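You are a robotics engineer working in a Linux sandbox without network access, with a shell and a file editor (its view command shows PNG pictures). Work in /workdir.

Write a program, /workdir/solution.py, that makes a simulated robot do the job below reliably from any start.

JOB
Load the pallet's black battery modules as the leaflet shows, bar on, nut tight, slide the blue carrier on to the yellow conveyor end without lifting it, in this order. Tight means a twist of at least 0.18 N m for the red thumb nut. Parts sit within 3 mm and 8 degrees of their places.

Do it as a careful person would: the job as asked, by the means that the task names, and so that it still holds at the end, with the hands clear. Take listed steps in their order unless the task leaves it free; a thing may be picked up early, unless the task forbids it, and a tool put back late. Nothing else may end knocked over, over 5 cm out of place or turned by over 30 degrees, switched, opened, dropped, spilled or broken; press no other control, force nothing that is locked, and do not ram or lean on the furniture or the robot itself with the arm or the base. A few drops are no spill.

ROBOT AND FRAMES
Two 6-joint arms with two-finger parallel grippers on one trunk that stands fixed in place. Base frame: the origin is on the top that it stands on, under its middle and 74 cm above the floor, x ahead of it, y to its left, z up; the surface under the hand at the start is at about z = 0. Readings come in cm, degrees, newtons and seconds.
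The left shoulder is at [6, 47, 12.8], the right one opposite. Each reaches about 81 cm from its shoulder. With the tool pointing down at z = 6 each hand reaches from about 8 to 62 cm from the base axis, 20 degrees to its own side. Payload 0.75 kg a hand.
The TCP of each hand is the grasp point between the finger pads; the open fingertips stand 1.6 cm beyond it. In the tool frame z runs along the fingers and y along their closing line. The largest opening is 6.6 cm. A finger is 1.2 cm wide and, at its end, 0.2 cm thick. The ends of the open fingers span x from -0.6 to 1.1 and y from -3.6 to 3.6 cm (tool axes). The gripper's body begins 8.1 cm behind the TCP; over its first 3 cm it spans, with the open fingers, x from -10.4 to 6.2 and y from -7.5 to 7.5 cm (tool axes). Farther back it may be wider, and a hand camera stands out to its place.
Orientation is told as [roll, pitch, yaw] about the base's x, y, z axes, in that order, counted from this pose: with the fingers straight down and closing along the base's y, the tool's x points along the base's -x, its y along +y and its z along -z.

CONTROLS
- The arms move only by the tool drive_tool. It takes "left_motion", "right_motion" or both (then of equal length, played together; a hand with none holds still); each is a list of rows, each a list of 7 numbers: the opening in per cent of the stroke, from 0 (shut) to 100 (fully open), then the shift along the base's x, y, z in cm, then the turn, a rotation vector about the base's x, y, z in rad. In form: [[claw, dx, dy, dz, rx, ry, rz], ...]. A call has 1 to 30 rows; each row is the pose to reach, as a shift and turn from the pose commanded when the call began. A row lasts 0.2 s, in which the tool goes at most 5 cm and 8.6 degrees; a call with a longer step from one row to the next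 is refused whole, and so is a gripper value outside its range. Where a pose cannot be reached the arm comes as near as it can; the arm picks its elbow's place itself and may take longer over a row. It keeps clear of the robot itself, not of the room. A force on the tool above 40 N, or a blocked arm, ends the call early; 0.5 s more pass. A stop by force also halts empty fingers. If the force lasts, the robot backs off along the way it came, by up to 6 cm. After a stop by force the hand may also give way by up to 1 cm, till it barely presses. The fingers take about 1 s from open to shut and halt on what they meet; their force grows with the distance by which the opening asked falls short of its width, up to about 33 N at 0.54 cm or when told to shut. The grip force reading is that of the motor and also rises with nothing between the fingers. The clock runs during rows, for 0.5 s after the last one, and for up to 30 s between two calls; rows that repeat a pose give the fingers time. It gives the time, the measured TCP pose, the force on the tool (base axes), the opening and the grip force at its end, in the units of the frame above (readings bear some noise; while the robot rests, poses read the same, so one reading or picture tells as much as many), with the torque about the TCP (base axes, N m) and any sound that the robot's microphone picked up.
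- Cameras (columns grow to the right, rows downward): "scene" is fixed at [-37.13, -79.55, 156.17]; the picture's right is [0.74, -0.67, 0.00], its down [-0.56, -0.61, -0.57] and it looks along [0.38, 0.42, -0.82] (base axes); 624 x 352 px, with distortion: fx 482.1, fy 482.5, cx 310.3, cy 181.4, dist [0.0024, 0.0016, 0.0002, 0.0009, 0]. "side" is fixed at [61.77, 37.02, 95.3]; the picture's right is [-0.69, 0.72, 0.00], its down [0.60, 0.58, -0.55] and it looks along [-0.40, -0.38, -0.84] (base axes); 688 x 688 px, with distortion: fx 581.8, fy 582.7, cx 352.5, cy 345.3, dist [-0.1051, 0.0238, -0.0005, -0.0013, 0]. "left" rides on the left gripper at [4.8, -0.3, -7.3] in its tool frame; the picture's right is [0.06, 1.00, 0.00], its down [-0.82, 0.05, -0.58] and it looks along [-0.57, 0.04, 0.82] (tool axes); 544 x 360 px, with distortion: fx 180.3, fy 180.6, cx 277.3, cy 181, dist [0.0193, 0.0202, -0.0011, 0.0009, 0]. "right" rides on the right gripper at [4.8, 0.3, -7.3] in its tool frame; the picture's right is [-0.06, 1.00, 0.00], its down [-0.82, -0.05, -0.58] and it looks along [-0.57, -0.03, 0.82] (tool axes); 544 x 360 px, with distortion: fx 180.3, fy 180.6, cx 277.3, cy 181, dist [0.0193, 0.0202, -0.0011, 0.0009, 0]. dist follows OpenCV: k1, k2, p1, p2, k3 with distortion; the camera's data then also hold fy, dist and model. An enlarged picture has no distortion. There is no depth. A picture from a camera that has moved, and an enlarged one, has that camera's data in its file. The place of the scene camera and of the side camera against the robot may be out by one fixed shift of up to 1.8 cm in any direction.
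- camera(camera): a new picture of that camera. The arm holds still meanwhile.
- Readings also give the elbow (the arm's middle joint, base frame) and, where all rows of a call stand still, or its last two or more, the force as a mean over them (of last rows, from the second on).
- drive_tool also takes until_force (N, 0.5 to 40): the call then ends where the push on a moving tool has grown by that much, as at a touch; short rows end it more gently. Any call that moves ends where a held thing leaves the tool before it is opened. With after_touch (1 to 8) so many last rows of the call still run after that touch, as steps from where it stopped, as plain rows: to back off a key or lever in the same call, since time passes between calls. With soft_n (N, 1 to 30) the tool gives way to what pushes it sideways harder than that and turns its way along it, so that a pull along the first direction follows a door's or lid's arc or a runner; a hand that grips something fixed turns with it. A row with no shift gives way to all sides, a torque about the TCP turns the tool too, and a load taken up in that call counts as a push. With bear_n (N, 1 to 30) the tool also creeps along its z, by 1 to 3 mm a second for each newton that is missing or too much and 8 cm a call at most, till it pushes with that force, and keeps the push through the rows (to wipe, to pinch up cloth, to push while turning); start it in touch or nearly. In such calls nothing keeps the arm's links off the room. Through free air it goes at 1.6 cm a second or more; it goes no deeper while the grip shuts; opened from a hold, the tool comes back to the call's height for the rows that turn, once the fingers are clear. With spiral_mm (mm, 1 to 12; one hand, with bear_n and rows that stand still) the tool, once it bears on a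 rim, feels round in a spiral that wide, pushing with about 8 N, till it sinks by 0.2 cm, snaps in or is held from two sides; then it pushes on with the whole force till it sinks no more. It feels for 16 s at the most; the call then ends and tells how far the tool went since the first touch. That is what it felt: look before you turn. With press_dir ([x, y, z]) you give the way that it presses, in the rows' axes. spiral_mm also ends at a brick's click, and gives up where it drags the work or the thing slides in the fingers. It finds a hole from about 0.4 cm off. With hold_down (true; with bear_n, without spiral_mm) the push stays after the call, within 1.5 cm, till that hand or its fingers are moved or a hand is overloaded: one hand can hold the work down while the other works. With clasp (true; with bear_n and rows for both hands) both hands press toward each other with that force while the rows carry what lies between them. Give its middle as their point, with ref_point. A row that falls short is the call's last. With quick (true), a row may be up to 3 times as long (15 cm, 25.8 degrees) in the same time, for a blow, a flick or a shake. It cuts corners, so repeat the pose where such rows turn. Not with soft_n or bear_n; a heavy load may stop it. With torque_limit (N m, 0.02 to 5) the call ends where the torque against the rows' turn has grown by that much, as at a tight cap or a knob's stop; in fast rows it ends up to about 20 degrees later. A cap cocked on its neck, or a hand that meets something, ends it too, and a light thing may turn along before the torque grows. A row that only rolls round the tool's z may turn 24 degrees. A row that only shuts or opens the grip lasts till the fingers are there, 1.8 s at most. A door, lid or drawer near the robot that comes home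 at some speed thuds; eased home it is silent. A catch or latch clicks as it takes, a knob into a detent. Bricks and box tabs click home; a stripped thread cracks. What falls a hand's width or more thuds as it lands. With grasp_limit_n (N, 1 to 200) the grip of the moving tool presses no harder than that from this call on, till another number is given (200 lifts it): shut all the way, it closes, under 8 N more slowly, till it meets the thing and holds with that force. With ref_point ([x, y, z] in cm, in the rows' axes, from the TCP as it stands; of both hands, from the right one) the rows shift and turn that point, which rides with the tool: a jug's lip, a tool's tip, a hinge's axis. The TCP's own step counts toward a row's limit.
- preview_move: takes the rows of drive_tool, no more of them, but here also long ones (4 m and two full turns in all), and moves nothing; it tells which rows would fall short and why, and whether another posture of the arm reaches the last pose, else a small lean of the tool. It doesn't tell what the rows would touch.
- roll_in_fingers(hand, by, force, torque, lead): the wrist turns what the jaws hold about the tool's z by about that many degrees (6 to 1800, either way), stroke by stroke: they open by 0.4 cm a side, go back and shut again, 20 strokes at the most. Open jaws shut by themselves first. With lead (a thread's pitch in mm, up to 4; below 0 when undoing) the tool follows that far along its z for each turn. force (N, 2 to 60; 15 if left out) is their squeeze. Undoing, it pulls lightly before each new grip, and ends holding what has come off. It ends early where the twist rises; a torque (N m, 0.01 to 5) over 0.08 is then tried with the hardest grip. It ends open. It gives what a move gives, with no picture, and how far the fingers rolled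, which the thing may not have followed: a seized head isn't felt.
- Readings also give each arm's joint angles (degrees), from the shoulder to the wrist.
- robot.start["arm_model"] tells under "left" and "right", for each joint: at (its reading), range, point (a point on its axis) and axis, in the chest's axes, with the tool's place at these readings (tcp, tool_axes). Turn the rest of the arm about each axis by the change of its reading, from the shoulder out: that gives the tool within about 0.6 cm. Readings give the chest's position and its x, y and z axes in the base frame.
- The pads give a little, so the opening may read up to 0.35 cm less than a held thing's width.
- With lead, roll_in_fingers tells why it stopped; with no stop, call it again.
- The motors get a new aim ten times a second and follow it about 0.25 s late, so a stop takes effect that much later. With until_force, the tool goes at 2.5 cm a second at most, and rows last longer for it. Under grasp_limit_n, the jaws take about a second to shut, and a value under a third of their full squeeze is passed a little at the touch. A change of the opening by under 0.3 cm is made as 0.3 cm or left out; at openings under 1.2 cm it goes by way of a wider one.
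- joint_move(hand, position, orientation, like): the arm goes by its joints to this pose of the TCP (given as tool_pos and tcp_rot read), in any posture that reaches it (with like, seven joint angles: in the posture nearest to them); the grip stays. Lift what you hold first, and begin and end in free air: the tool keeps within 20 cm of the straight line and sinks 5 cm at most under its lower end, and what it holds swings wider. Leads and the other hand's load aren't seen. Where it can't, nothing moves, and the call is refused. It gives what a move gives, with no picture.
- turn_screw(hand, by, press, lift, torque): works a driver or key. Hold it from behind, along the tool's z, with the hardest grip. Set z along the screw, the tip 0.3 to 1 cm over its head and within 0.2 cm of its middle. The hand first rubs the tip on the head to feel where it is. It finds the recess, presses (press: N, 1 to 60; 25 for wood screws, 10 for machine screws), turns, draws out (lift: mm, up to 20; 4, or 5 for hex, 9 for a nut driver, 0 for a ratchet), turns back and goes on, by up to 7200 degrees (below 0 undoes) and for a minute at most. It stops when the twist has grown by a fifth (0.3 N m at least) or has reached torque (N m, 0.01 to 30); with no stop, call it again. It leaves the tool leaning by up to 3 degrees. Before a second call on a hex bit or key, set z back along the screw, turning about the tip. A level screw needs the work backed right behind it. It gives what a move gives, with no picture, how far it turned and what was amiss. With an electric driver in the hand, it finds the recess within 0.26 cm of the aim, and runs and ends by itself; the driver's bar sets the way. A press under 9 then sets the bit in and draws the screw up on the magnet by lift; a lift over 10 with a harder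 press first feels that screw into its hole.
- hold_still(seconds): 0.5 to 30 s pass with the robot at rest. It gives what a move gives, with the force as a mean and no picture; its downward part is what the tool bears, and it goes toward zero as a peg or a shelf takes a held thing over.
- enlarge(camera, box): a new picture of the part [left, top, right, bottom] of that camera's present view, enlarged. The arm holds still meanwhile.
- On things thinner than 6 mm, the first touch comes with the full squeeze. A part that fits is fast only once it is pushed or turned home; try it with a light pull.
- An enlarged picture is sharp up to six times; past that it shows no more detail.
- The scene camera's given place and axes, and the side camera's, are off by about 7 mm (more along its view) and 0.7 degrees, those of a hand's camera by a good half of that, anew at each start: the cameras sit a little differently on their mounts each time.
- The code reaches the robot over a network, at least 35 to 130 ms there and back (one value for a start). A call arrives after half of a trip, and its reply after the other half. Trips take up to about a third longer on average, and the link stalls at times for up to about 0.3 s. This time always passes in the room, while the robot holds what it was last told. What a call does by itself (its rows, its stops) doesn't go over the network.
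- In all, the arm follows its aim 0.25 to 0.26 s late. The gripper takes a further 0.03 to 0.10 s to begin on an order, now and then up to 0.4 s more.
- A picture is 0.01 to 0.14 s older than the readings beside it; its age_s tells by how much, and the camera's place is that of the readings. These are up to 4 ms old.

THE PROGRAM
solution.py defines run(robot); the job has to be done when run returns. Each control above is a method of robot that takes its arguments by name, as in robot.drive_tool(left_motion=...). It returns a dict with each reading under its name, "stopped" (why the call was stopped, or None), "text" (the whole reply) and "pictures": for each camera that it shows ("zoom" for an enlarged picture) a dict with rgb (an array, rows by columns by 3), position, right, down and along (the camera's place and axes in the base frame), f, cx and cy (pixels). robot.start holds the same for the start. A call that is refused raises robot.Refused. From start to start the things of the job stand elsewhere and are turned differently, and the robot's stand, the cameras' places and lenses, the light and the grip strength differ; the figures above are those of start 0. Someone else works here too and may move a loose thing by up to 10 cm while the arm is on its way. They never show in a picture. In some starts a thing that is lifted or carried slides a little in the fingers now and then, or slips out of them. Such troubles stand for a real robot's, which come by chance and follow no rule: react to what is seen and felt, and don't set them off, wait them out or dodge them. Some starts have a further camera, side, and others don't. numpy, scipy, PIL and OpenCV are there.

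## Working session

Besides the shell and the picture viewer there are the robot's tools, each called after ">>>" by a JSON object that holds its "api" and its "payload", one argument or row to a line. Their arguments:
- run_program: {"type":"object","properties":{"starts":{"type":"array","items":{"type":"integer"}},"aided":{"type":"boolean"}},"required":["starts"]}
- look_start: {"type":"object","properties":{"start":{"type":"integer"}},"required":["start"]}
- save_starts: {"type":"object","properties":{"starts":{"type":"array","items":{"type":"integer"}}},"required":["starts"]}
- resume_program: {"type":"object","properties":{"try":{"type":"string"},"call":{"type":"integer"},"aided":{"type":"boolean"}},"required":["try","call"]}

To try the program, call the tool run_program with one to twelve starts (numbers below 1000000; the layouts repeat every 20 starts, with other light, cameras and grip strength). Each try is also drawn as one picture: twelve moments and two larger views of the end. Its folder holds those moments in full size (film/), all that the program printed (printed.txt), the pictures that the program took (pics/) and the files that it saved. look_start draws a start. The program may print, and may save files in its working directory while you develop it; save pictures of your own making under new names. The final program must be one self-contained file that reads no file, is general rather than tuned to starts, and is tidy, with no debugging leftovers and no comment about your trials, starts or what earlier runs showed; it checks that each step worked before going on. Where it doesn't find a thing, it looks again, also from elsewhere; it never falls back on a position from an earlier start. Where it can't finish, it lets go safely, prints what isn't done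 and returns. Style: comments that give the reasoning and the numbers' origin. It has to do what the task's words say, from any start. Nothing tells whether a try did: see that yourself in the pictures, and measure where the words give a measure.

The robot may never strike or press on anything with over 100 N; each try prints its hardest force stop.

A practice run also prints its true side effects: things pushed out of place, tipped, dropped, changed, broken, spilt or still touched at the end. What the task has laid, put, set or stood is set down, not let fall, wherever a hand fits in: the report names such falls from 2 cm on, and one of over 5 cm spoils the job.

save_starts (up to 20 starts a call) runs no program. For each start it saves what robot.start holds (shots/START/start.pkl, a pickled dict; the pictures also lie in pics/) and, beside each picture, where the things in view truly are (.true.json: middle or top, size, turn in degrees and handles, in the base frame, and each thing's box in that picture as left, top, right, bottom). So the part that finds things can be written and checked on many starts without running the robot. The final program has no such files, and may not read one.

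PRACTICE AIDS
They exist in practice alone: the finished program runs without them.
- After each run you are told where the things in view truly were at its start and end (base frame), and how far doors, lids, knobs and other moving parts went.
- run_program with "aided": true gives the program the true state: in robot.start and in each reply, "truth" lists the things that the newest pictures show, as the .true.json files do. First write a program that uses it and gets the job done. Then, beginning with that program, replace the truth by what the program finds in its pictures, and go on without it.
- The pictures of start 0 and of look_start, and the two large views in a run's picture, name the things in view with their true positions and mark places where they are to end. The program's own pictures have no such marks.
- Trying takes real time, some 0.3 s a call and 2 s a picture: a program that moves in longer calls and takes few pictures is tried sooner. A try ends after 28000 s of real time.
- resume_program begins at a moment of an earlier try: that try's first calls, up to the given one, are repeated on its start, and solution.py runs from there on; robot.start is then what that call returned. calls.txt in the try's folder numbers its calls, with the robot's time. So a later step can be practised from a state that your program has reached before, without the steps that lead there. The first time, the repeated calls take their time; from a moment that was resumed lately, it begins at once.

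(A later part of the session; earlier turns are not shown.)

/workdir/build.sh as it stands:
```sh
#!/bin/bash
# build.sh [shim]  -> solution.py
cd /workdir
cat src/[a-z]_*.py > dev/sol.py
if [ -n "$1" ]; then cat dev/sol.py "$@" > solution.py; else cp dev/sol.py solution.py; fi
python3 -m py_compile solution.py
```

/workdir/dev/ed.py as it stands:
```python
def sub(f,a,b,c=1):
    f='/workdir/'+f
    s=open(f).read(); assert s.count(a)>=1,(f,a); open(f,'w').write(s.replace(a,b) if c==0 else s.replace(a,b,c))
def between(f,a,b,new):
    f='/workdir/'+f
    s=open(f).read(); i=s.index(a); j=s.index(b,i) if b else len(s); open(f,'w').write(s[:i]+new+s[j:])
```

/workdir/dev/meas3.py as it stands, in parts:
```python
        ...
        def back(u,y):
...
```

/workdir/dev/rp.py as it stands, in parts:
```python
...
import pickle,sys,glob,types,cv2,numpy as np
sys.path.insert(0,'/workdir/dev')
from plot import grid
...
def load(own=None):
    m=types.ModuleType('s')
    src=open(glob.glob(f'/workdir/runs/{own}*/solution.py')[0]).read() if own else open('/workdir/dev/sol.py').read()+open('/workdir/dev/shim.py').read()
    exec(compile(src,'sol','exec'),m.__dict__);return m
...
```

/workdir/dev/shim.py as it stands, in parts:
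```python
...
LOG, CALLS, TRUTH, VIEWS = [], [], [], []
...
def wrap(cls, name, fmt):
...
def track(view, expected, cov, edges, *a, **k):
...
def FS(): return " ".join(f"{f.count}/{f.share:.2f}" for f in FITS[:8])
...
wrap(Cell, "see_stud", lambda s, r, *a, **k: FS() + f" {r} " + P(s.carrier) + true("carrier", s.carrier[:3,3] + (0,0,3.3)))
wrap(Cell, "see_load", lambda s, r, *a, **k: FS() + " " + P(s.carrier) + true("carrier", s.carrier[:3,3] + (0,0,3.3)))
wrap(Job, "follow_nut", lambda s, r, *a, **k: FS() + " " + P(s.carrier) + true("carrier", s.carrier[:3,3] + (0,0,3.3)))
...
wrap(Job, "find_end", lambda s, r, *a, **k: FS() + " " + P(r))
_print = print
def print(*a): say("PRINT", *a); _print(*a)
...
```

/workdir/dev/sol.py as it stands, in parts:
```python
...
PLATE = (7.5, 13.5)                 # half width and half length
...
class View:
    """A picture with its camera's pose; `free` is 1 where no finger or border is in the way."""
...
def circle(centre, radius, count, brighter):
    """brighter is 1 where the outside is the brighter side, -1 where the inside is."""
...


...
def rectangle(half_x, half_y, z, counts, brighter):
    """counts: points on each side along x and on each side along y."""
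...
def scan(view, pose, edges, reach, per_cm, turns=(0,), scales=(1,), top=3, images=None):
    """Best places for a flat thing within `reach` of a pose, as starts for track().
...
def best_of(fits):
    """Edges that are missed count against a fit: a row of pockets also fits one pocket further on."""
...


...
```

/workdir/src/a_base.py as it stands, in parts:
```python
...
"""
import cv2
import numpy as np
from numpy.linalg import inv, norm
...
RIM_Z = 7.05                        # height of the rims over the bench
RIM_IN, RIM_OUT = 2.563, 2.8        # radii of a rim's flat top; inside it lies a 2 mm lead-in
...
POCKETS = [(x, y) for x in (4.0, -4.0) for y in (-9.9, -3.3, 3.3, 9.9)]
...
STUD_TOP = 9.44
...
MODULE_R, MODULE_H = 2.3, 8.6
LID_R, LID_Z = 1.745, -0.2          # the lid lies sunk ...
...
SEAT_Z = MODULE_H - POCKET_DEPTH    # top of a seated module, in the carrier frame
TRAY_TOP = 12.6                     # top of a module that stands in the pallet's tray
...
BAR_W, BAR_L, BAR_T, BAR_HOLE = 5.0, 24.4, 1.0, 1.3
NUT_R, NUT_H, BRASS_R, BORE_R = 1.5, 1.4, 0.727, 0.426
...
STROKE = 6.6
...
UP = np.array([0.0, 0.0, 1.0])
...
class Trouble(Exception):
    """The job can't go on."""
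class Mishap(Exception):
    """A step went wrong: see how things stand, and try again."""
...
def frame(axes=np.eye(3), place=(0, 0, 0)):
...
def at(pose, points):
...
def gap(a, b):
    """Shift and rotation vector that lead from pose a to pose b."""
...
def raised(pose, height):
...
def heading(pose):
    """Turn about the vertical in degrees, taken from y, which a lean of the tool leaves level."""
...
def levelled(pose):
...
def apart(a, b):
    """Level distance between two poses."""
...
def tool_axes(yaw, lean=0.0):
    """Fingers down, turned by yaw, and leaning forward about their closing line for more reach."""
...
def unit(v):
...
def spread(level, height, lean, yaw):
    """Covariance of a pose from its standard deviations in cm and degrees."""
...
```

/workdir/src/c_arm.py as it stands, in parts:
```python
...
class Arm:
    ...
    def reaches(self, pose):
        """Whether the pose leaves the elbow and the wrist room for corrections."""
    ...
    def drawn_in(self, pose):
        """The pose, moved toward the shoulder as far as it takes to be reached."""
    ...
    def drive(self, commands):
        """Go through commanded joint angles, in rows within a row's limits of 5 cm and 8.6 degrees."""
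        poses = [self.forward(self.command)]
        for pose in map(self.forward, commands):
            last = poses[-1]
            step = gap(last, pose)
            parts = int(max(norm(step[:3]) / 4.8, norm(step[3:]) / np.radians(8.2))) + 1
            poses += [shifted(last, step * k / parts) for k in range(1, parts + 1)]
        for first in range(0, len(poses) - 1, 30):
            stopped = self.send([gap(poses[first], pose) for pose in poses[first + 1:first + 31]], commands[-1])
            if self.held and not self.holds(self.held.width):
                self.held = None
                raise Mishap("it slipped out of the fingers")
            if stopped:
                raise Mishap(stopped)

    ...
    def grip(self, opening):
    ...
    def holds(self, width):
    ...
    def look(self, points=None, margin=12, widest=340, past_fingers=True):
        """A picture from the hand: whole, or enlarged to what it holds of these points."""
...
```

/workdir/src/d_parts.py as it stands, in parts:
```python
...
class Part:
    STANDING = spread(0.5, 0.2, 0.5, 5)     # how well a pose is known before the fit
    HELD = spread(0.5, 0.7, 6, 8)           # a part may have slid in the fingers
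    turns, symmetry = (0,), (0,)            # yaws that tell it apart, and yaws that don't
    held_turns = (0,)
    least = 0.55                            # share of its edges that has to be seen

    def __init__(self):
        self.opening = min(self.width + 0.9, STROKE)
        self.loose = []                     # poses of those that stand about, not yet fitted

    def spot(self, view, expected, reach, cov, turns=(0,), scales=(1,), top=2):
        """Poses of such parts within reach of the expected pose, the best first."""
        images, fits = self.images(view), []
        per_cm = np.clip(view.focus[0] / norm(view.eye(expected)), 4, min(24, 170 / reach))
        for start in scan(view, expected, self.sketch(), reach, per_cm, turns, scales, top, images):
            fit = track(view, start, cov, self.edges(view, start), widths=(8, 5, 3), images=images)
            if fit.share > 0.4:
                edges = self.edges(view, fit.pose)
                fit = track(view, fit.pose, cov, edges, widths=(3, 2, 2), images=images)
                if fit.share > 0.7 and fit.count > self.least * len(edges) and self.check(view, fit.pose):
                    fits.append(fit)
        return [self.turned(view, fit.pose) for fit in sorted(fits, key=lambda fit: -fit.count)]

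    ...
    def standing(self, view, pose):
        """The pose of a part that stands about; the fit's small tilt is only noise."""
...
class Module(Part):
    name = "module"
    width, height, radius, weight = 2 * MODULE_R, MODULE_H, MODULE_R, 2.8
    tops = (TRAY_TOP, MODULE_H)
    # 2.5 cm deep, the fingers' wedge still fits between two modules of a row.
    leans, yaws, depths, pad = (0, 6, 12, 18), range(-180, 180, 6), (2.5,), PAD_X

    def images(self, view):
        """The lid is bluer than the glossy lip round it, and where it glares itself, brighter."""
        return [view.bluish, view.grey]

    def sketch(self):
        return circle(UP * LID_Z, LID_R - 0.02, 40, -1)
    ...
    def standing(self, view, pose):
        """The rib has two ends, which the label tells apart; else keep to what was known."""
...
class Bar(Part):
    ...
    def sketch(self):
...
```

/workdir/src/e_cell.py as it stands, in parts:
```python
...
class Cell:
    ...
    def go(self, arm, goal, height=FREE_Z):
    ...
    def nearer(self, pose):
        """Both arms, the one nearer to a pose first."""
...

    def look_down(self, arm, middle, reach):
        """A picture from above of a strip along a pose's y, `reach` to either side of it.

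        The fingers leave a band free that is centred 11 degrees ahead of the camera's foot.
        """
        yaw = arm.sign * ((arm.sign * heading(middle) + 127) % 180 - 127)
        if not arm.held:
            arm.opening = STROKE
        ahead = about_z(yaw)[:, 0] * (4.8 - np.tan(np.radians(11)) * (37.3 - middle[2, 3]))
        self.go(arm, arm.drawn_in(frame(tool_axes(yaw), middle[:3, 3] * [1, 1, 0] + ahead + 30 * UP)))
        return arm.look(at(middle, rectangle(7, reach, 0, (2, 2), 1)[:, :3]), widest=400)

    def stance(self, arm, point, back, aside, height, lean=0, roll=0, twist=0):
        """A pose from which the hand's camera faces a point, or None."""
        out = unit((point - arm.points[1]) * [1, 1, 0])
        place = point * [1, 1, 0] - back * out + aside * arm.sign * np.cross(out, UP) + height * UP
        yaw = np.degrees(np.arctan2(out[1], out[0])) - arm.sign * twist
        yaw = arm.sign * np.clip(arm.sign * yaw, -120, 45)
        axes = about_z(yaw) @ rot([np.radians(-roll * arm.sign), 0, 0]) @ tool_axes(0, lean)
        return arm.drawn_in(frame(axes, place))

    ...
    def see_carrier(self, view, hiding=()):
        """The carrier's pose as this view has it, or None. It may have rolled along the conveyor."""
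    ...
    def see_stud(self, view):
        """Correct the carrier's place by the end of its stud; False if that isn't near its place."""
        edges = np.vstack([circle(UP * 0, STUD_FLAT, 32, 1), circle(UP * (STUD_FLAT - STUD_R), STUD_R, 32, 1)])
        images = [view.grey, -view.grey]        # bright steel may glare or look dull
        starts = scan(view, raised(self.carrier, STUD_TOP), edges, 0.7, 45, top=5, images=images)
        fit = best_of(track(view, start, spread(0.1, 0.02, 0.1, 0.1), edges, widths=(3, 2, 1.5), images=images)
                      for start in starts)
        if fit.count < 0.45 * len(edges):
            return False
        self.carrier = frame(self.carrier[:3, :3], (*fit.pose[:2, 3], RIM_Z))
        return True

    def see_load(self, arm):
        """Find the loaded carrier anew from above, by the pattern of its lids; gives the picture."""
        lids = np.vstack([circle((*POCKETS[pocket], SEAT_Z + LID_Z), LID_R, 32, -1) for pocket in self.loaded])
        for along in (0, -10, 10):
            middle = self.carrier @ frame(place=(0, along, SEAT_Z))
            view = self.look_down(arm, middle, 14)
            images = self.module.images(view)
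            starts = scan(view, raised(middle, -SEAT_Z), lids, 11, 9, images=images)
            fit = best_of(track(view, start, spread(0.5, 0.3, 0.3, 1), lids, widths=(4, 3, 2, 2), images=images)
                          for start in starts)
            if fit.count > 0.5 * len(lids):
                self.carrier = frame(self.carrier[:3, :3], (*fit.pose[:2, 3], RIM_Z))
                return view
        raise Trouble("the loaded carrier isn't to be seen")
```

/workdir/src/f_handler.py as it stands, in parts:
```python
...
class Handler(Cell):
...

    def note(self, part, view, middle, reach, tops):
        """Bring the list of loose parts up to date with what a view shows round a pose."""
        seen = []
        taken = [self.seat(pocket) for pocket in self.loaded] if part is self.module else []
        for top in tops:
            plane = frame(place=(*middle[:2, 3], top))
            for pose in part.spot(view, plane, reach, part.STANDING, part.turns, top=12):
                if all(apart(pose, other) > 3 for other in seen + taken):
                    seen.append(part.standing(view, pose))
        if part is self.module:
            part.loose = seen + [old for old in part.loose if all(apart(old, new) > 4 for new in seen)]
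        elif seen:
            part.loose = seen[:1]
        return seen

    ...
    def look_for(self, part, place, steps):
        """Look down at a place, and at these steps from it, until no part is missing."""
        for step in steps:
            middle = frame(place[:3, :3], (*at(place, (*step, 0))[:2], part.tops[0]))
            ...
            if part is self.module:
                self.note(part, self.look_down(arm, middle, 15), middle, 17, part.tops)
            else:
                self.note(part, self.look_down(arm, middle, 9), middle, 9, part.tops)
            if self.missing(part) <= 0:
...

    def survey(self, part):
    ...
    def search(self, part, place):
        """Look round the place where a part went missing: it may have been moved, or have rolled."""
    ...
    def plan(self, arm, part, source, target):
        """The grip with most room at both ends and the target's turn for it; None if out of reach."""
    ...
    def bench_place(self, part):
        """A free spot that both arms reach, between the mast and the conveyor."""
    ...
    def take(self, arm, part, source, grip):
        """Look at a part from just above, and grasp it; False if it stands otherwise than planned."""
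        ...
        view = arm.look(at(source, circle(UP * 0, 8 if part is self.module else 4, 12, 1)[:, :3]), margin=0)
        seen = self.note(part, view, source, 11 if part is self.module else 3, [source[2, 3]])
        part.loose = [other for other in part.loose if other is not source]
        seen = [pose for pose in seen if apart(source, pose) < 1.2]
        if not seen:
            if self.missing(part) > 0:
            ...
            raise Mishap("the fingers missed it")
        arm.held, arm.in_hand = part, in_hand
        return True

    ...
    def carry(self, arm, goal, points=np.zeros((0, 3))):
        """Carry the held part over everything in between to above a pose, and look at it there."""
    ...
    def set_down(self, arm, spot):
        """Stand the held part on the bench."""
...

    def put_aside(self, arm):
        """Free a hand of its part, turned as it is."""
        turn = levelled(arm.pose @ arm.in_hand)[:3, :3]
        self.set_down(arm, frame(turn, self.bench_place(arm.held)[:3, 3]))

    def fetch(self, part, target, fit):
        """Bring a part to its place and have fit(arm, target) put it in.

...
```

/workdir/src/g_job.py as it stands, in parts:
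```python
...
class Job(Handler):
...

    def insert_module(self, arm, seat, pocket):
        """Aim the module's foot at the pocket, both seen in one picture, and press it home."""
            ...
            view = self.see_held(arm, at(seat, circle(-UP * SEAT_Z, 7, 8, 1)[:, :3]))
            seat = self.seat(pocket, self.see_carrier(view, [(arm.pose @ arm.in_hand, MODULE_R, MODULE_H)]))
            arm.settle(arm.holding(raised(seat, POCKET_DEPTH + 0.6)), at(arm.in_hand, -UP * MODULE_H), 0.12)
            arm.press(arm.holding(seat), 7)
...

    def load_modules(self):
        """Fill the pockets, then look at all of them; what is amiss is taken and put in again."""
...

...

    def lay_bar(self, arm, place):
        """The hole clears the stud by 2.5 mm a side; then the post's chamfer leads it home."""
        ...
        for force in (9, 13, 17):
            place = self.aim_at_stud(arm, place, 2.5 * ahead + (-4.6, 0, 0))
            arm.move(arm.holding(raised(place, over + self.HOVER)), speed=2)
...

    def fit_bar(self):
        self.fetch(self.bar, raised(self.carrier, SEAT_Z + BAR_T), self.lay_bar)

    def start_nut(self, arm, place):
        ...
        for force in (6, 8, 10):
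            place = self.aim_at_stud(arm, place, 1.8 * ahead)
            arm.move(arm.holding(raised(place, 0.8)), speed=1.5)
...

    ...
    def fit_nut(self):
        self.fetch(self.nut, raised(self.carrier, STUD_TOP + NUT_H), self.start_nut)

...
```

```bash
cd /workdir && cat > /tmp/e1.py <<'EOF'
import sys; sys.path.insert(0,'/workdir/dev')
from ed import *
# --- parts
sub('src/d_parts.py','''    least = 0.55                            # share of its edges that has to be seen
''','''    least = 0.55                            # share of its edges that has to be in sight ...
    sure = 0.7                              # ... and share of those that has to fit
''')
sub('src/d_parts.py','''        for start in scan(view, expected, self.sketch(), reach, per_cm, turns, scales, top, images):
''','''        starts = scan(view, expected, self.sketch(), reach, per_cm, turns, scales, top, images)
        for start in starts + [expected] * (reach <= 2):
''')
sub('src/d_parts.py','if fit.share > 0.7 and fit.count','if fit.share > self.sure and fit.count')
sub('src/d_parts.py','''    tops = (TRAY_TOP, MODULE_H)
''','''    tops = (TRAY_TOP, MODULE_H, RIM_Z + SEAT_Z)
    sure = 0.83                             # a foot, or a lid taken at the wrong height, gets up to 0.8
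''')
# --- note
between('src/f_handler.py','    def note(','        if part is self.module:\n            part.loose = seen','''    def note(self, part, view, middle, reach):
        """Bring the list of loose parts up to date with what a view shows round a pose.

        A module's lip looks like the lid of a nearer one, so on a line of sight the lowest counts.
        """
        seen, eye = [], view.pose[:3, 3]
        taken = [self.seat(pocket) for pocket in self.loaded] if part is self.module else []
        for top in sorted(part.tops):
            plane = frame(place=(*middle[:2, 3], top))
            for pose in part.spot(view, plane, reach, part.STANDING, part.turns, top=12):
                sight = unit(pose[:3, 3] - eye)
                if all(norm(np.cross(sight, other[:3, 3] - eye)) > MODULE_R for other in seen + taken):
                    seen.append(part.standing(view, pose))
''')
sub('src/f_handler.py','middle, 17, part.tops)','middle, 17)')
sub('src/f_handler.py','middle, 9, part.tops)','middle, 9)')
sub('src/f_handler.py','11 if part is self.module else 3, [source[2, 3]])','11 if part is self.module else 3)')
sub('src/f_handler.py','''        seen = [pose for pose in seen if apart(source, pose) < 1.2]
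''','''        seen = [pose for pose in seen if norm(gap(source, pose)[:3]) < 1.2]
''')
sub('src/f_handler.py','''        arm.held, arm.in_hand = part, in_hand
''','''        arm.held, arm.in_hand, part.source = part, in_hand, found
''')
sub('src/d_parts.py','''        self.loose = []                     # poses of those that stand about, not yet fitted
''','''        self.loose = []                     # poses of those that stand about, not yet fitted
        self.source = None                  # where the last one was taken from
''')
between('src/f_handler.py','    def put_aside(','    def fetch(','''    def put_aside(self, arm):
        """Free a hand: a module is stood on the bench, turned as it is; the others go back."""
        part, turn = arm.held, levelled(arm.pose @ arm.in_hand)[:3, :3]
        self.set_down(arm, frame(turn, self.bench_place(part)[:3, 3]) if part is self.module else part.source)

''')
between('src/f_handler.py','    def fetch(',None,'''    def fetch(self, part, on_carrier, fit):
        """Bring a part to its place on the carrier and have fit(arm, place) put it in.

        One arm takes it all the way if it can; else it changes hands on the bench.
        """
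        for _ in range(12):
            if not part.loose:
                self.survey(part)
            target, bench = raised(self.carrier, 0) @ frame(place=on_carrier), self.bench_place(part)
            source = min(part.loose, key=lambda pose: (pose[2, 3] > part.height + 2, apart(pose, target)))
            near, far = self.nearer(target)
            for arm, goal in (near, target), (far, target), (far, bench), (near, bench):
                if plan := self.plan(arm, part, source, goal):
                    break
            else:
                raise Trouble(f"a {part.name} stands where no hand can take it")
            try:
                if self.take(arm, part, source, plan[0]):
                    (fit if goal is target else self.set_down)(arm, plan[1])
                    if goal is target:
                        return
            except Mishap as mishap:
                print(f"The {part.name}: {mishap}.")
                if arm.held:
                    self.put_aside(arm)
                    self.find_again()
                else:
                    arm.grip(part.opening)
                    self.search(part, arm.pose)
        raise Trouble(f"the {part.name} couldn't be brought to its place")


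''')
sub('src/f_handler.py','raised(self.carrier, 0) @ frame','self.carrier @ frame')
# --- arm
sub('src/c_arm.py','''            if self.held and not self.holds(self.held.width):''','''            if self.held and self.width < self.held.width - 0.55:''')
# --- cell
between('src/e_cell.py','    def look_down(','    def stance(','''    def look_down(self, arm, middle, reach):
        """A picture from above of a strip along a pose's y, `reach` to either side of it.

        The fingers leave a band free whose middle lies 11 degrees off the tool's z, toward them.
        """
        yaw = arm.sign * ((arm.sign * heading(middle) + 127) % 180 - 127)
        if not arm.held:
            arm.opening = STROKE
        for lean in (0, 6, 12, 18, 24):
            axes, sight = tool_axes(yaw, lean), -tool_axes(yaw, lean + 11)[:, 2]
            camera = middle[:3, 3] + sight * (37.3 - middle[2, 3]) / sight[2]
            pose = frame(axes, camera - axes @ arm.mount[:3, 3])
            if arm.reaches(pose):
                break
        self.go(arm, arm.drawn_in(pose))
        return arm.look(at(middle, rectangle(7, reach, 0, (2, 2), 1)[:, :3]), widest=400)

''')
between('src/e_cell.py','    def see_load(',None,'''    def find_again(self):
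        """Find the carrier anew from above, by its lids or its empty pockets; gives the picture."""
        empty = [pocket for pocket in range(len(POCKETS)) if pocket not in self.loaded]
        by_lids = len(empty) <= len(self.loaded)
        pockets, height, radius, side = ((self.loaded, SEAT_Z + LID_Z, LID_R, -1) if by_lids
                                         else (empty, 0, RIM_IN, 1))
        rings = np.vstack([circle((*POCKETS[pocket], height), radius, 32, side) for pocket in pockets])
        for along in (0, -10, 10):
            middle = self.carrier @ frame(place=(0, along, 0))
            view = self.look_down(self.nearer(middle)[0], raised(middle, height), 14)
            images = self.module.images(view) if by_lids else [view.grey]
            fit = best_of(track(view, start, spread(0.5, 0.3, 0.3, 1), rings, widths=(4, 3, 2, 2), images=images)
                          for start in scan(view, middle, rings, 11, 9, images=images))
            if fit.count > 0.5 * len(rings):
                self.carrier = frame(self.carrier[:3, :3], (*fit.pose[:2, 3], RIM_Z))
                return view
        raise Trouble("the carrier is no longer to be seen")


''')
sub('src/e_cell.py','if fit.count < 0.45 * len(edges):','if fit.count < 0.38 * len(edges):')
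# --- job
sub('src/g_job.py','''            seat = self.seat(pocket, self.see_carrier(view, [(arm.pose @ arm.in_hand, MODULE_R, MODULE_H)]))
''','''            carrier = self.see_carrier(view, [(arm.pose @ arm.in_hand, MODULE_R, MODULE_H)])
            if carrier is None:
                raise Mishap("its pocket isn't where it was")
            seat = self.seat(pocket, carrier)
''')
between('src/g_job.py','    def load_modules(','    def lay_bar(','''    def check_module(self, pocket, view):
        """Strike a module off as loaded unless this view, or one from elsewhere, shows it seated."""
        part, seat = self.module, self.seat(pocket)
        seen = part.spot(view, seat, 1.5, part.STANDING)
        for step in (0, 0, 0), (-3, 5, 0):
            if seen and norm(gap(seat, seen[0])[:3]) < 0.6 and abs(heading(inv(seat) @ seen[0])) < 6:
                return
            view = self.look_down(self.nearer(seat)[0], seat @ frame(place=step), 8)
            seen = part.spot(view, seat, 1.5, part.STANDING)
        self.loaded.remove(pocket)
        self.search(part, seat)

    def load_modules(self):
        """Fill the pockets, then look at all of them; what is amiss is taken and put in again."""
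        for _ in range(3):
            for pocket, (x, y) in enumerate(POCKETS):
                if pocket not in self.loaded:
                    self.fetch(self.module, (x, y, SEAT_Z), partial(self.insert_module, pocket))
            view, self.module.loose = self.find_again(), []
            for pocket in range(len(POCKETS)):
                self.check_module(pocket, view)
            if len(self.loaded) == len(POCKETS):
                return
        raise Trouble("the modules don't all sit as the leaflet shows")

    def aim_at_stud(self, arm, place, asides):
        """Hold the part beside the stud, so that one picture has both; gives the place, corrected."""
        on_carrier = inv(self.carrier) @ place
        stud = at(self.carrier, circle(UP * STUD_TOP, 1.3, 8, 1)[:, :3])
        for aside in asides:
            if self.see_stud(self.carry(arm, frame(place=aside) @ place, stud)):
                return self.carrier @ on_carrier
        raise Mishap("the stud isn't where it was")

''')
sub('src/g_job.py','def insert_module(self, arm, seat, pocket):','def insert_module(self, pocket, arm, seat):')
sub('src/g_job.py','place, 2.5 * ahead + (-4.6, 0, 0))','place, [way * ahead + (-5.2, 0, 0) for way in (2.5, 4.5, 0.5)])')
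sub('src/g_job.py','place, 1.8 * ahead)','place, [way * ahead for way in (1.8, 3.0, 4.2)])')
sub('src/g_job.py','raised(self.carrier, SEAT_Z + BAR_T), self.lay_bar','(0, 0, SEAT_Z + BAR_T), self.lay_bar')
sub('src/g_job.py','raised(self.carrier, STUD_TOP + NUT_H), self.start_nut','(0, 0, STUD_TOP + NUT_H), self.start_nut')
sub('src/a_base.py','import cv2\n','from functools import partial\n\nimport cv2\n')
sub('dev/shim.py','wrap(Cell, "see_load"','wrap(Cell, "find_again"')
sub('dev/shim.py','_print = print','wrap(Job, "check_module", lambda s, r, p, v: FS() + f" {p} {p in s.loaded}")\n_print = print')
EOF
python3 /tmp/e1.py && ./build.sh dev/shim.py && cat > dev/evn2.py <<'EOF'
import sys; sys.path.insert(0,'/workdir/dev')
from rp import *
from multiprocessing import Pool
import time
m=load(); D=pickle.load(open('/workdir/dev/notes.pkl','rb'))
def one(key):
    d=D[key]
    if d['part']!='module' or not d['truth']: return []
    v=m.View(d['pic'],d['pose']); v.free=d['free'].astype(np.float32)
    h=m.Handler.__new__(m.Handler); h.module=part=m.Module(); h.loaded=list(range(len(d['loaded']))); h.seat=lambda p:d['loaded'][p]; part.loose=list(d['loose'])
    T=[np.array(t['centre'])+(0,0,4.3) for t in d['truth'] if 'module' in t['name']]
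    t=time.process_time(); m.VIEWS.clear(); m.LOG.clear()
    poses=h.note(part,v,d['middle'],d['reach']); t=time.process_time()-t
    return [(key,p,t,min((p[:3,3]-t for t in T),key=np.linalg.norm,default=np.array([9,9,9]))) for p in poses]
if __name__=='__main__':
    R=sum(Pool(2).map(one,list(D)),[])
    ok=[r for r in R if np.linalg.norm(r[3])<1.0]; bad=[r for r in R if np.linalg.norm(r[3])>=1.0]
    print('true',len(ok),'time',np.percentile([r[2] for r in R],[50,100]))
    print('false',len(bad))
    for r in bad: print(r[0],r[1][:3,3].round(1),r[3].round(1))
    old=pickle.load(open('/workdir/dev/evn.pkl','rb')); old=[r for r in old if np.linalg.norm(r[4])<1.0 and r[1][2,3]<13.3]
    lost=[r for r in old if not any(q[0]==r[0] and np.linalg.norm(q[1][:3,3]-r[1][:3,3])<1 for q in R)]
    print('old true',len(old),'lost',len(lost))
    for r in lost: print(r[0],r[1][:3,3].round(1),r[2],round(r[3],2))
EOF
time python3 dev/evn2.py
```

```text
true 277 time [0.39 0.51]
false 1
('011_start26', 34) [36.2 39.5 14.2] [-1.2 -0.3  1.6]
old true 236 lost 1
('013_start27', 108) [ 8.9 -9.3  8.8] 59 0.82
real	0m50.450s
user	1m33.547s
sys	0m5.826s
```

```bash
cd /workdir && cat > /tmp/e2.py <<'EOF'
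import sys; sys.path.insert(0,'/workdir/dev')
from ed import *
sub('src/f_handler.py','''                sight = unit(pose[:3, 3] - eye)
                if all(norm(np.cross(sight, other[:3, 3] - eye)) > MODULE_R for other in seen + taken):
''','''                sight = unit(pose[:3, 3] - eye)
                borne = top <= TRAY_TOP or apart(pose, self.carrier) < PLATE[1]
                if borne and all(norm(np.cross(sight, other[:3, 3] - eye)) > MODULE_R for other in seen + taken):
''')
EOF
python3 /tmp/e2.py && ./build.sh dev/shim.py
```

```text
(no output)
```

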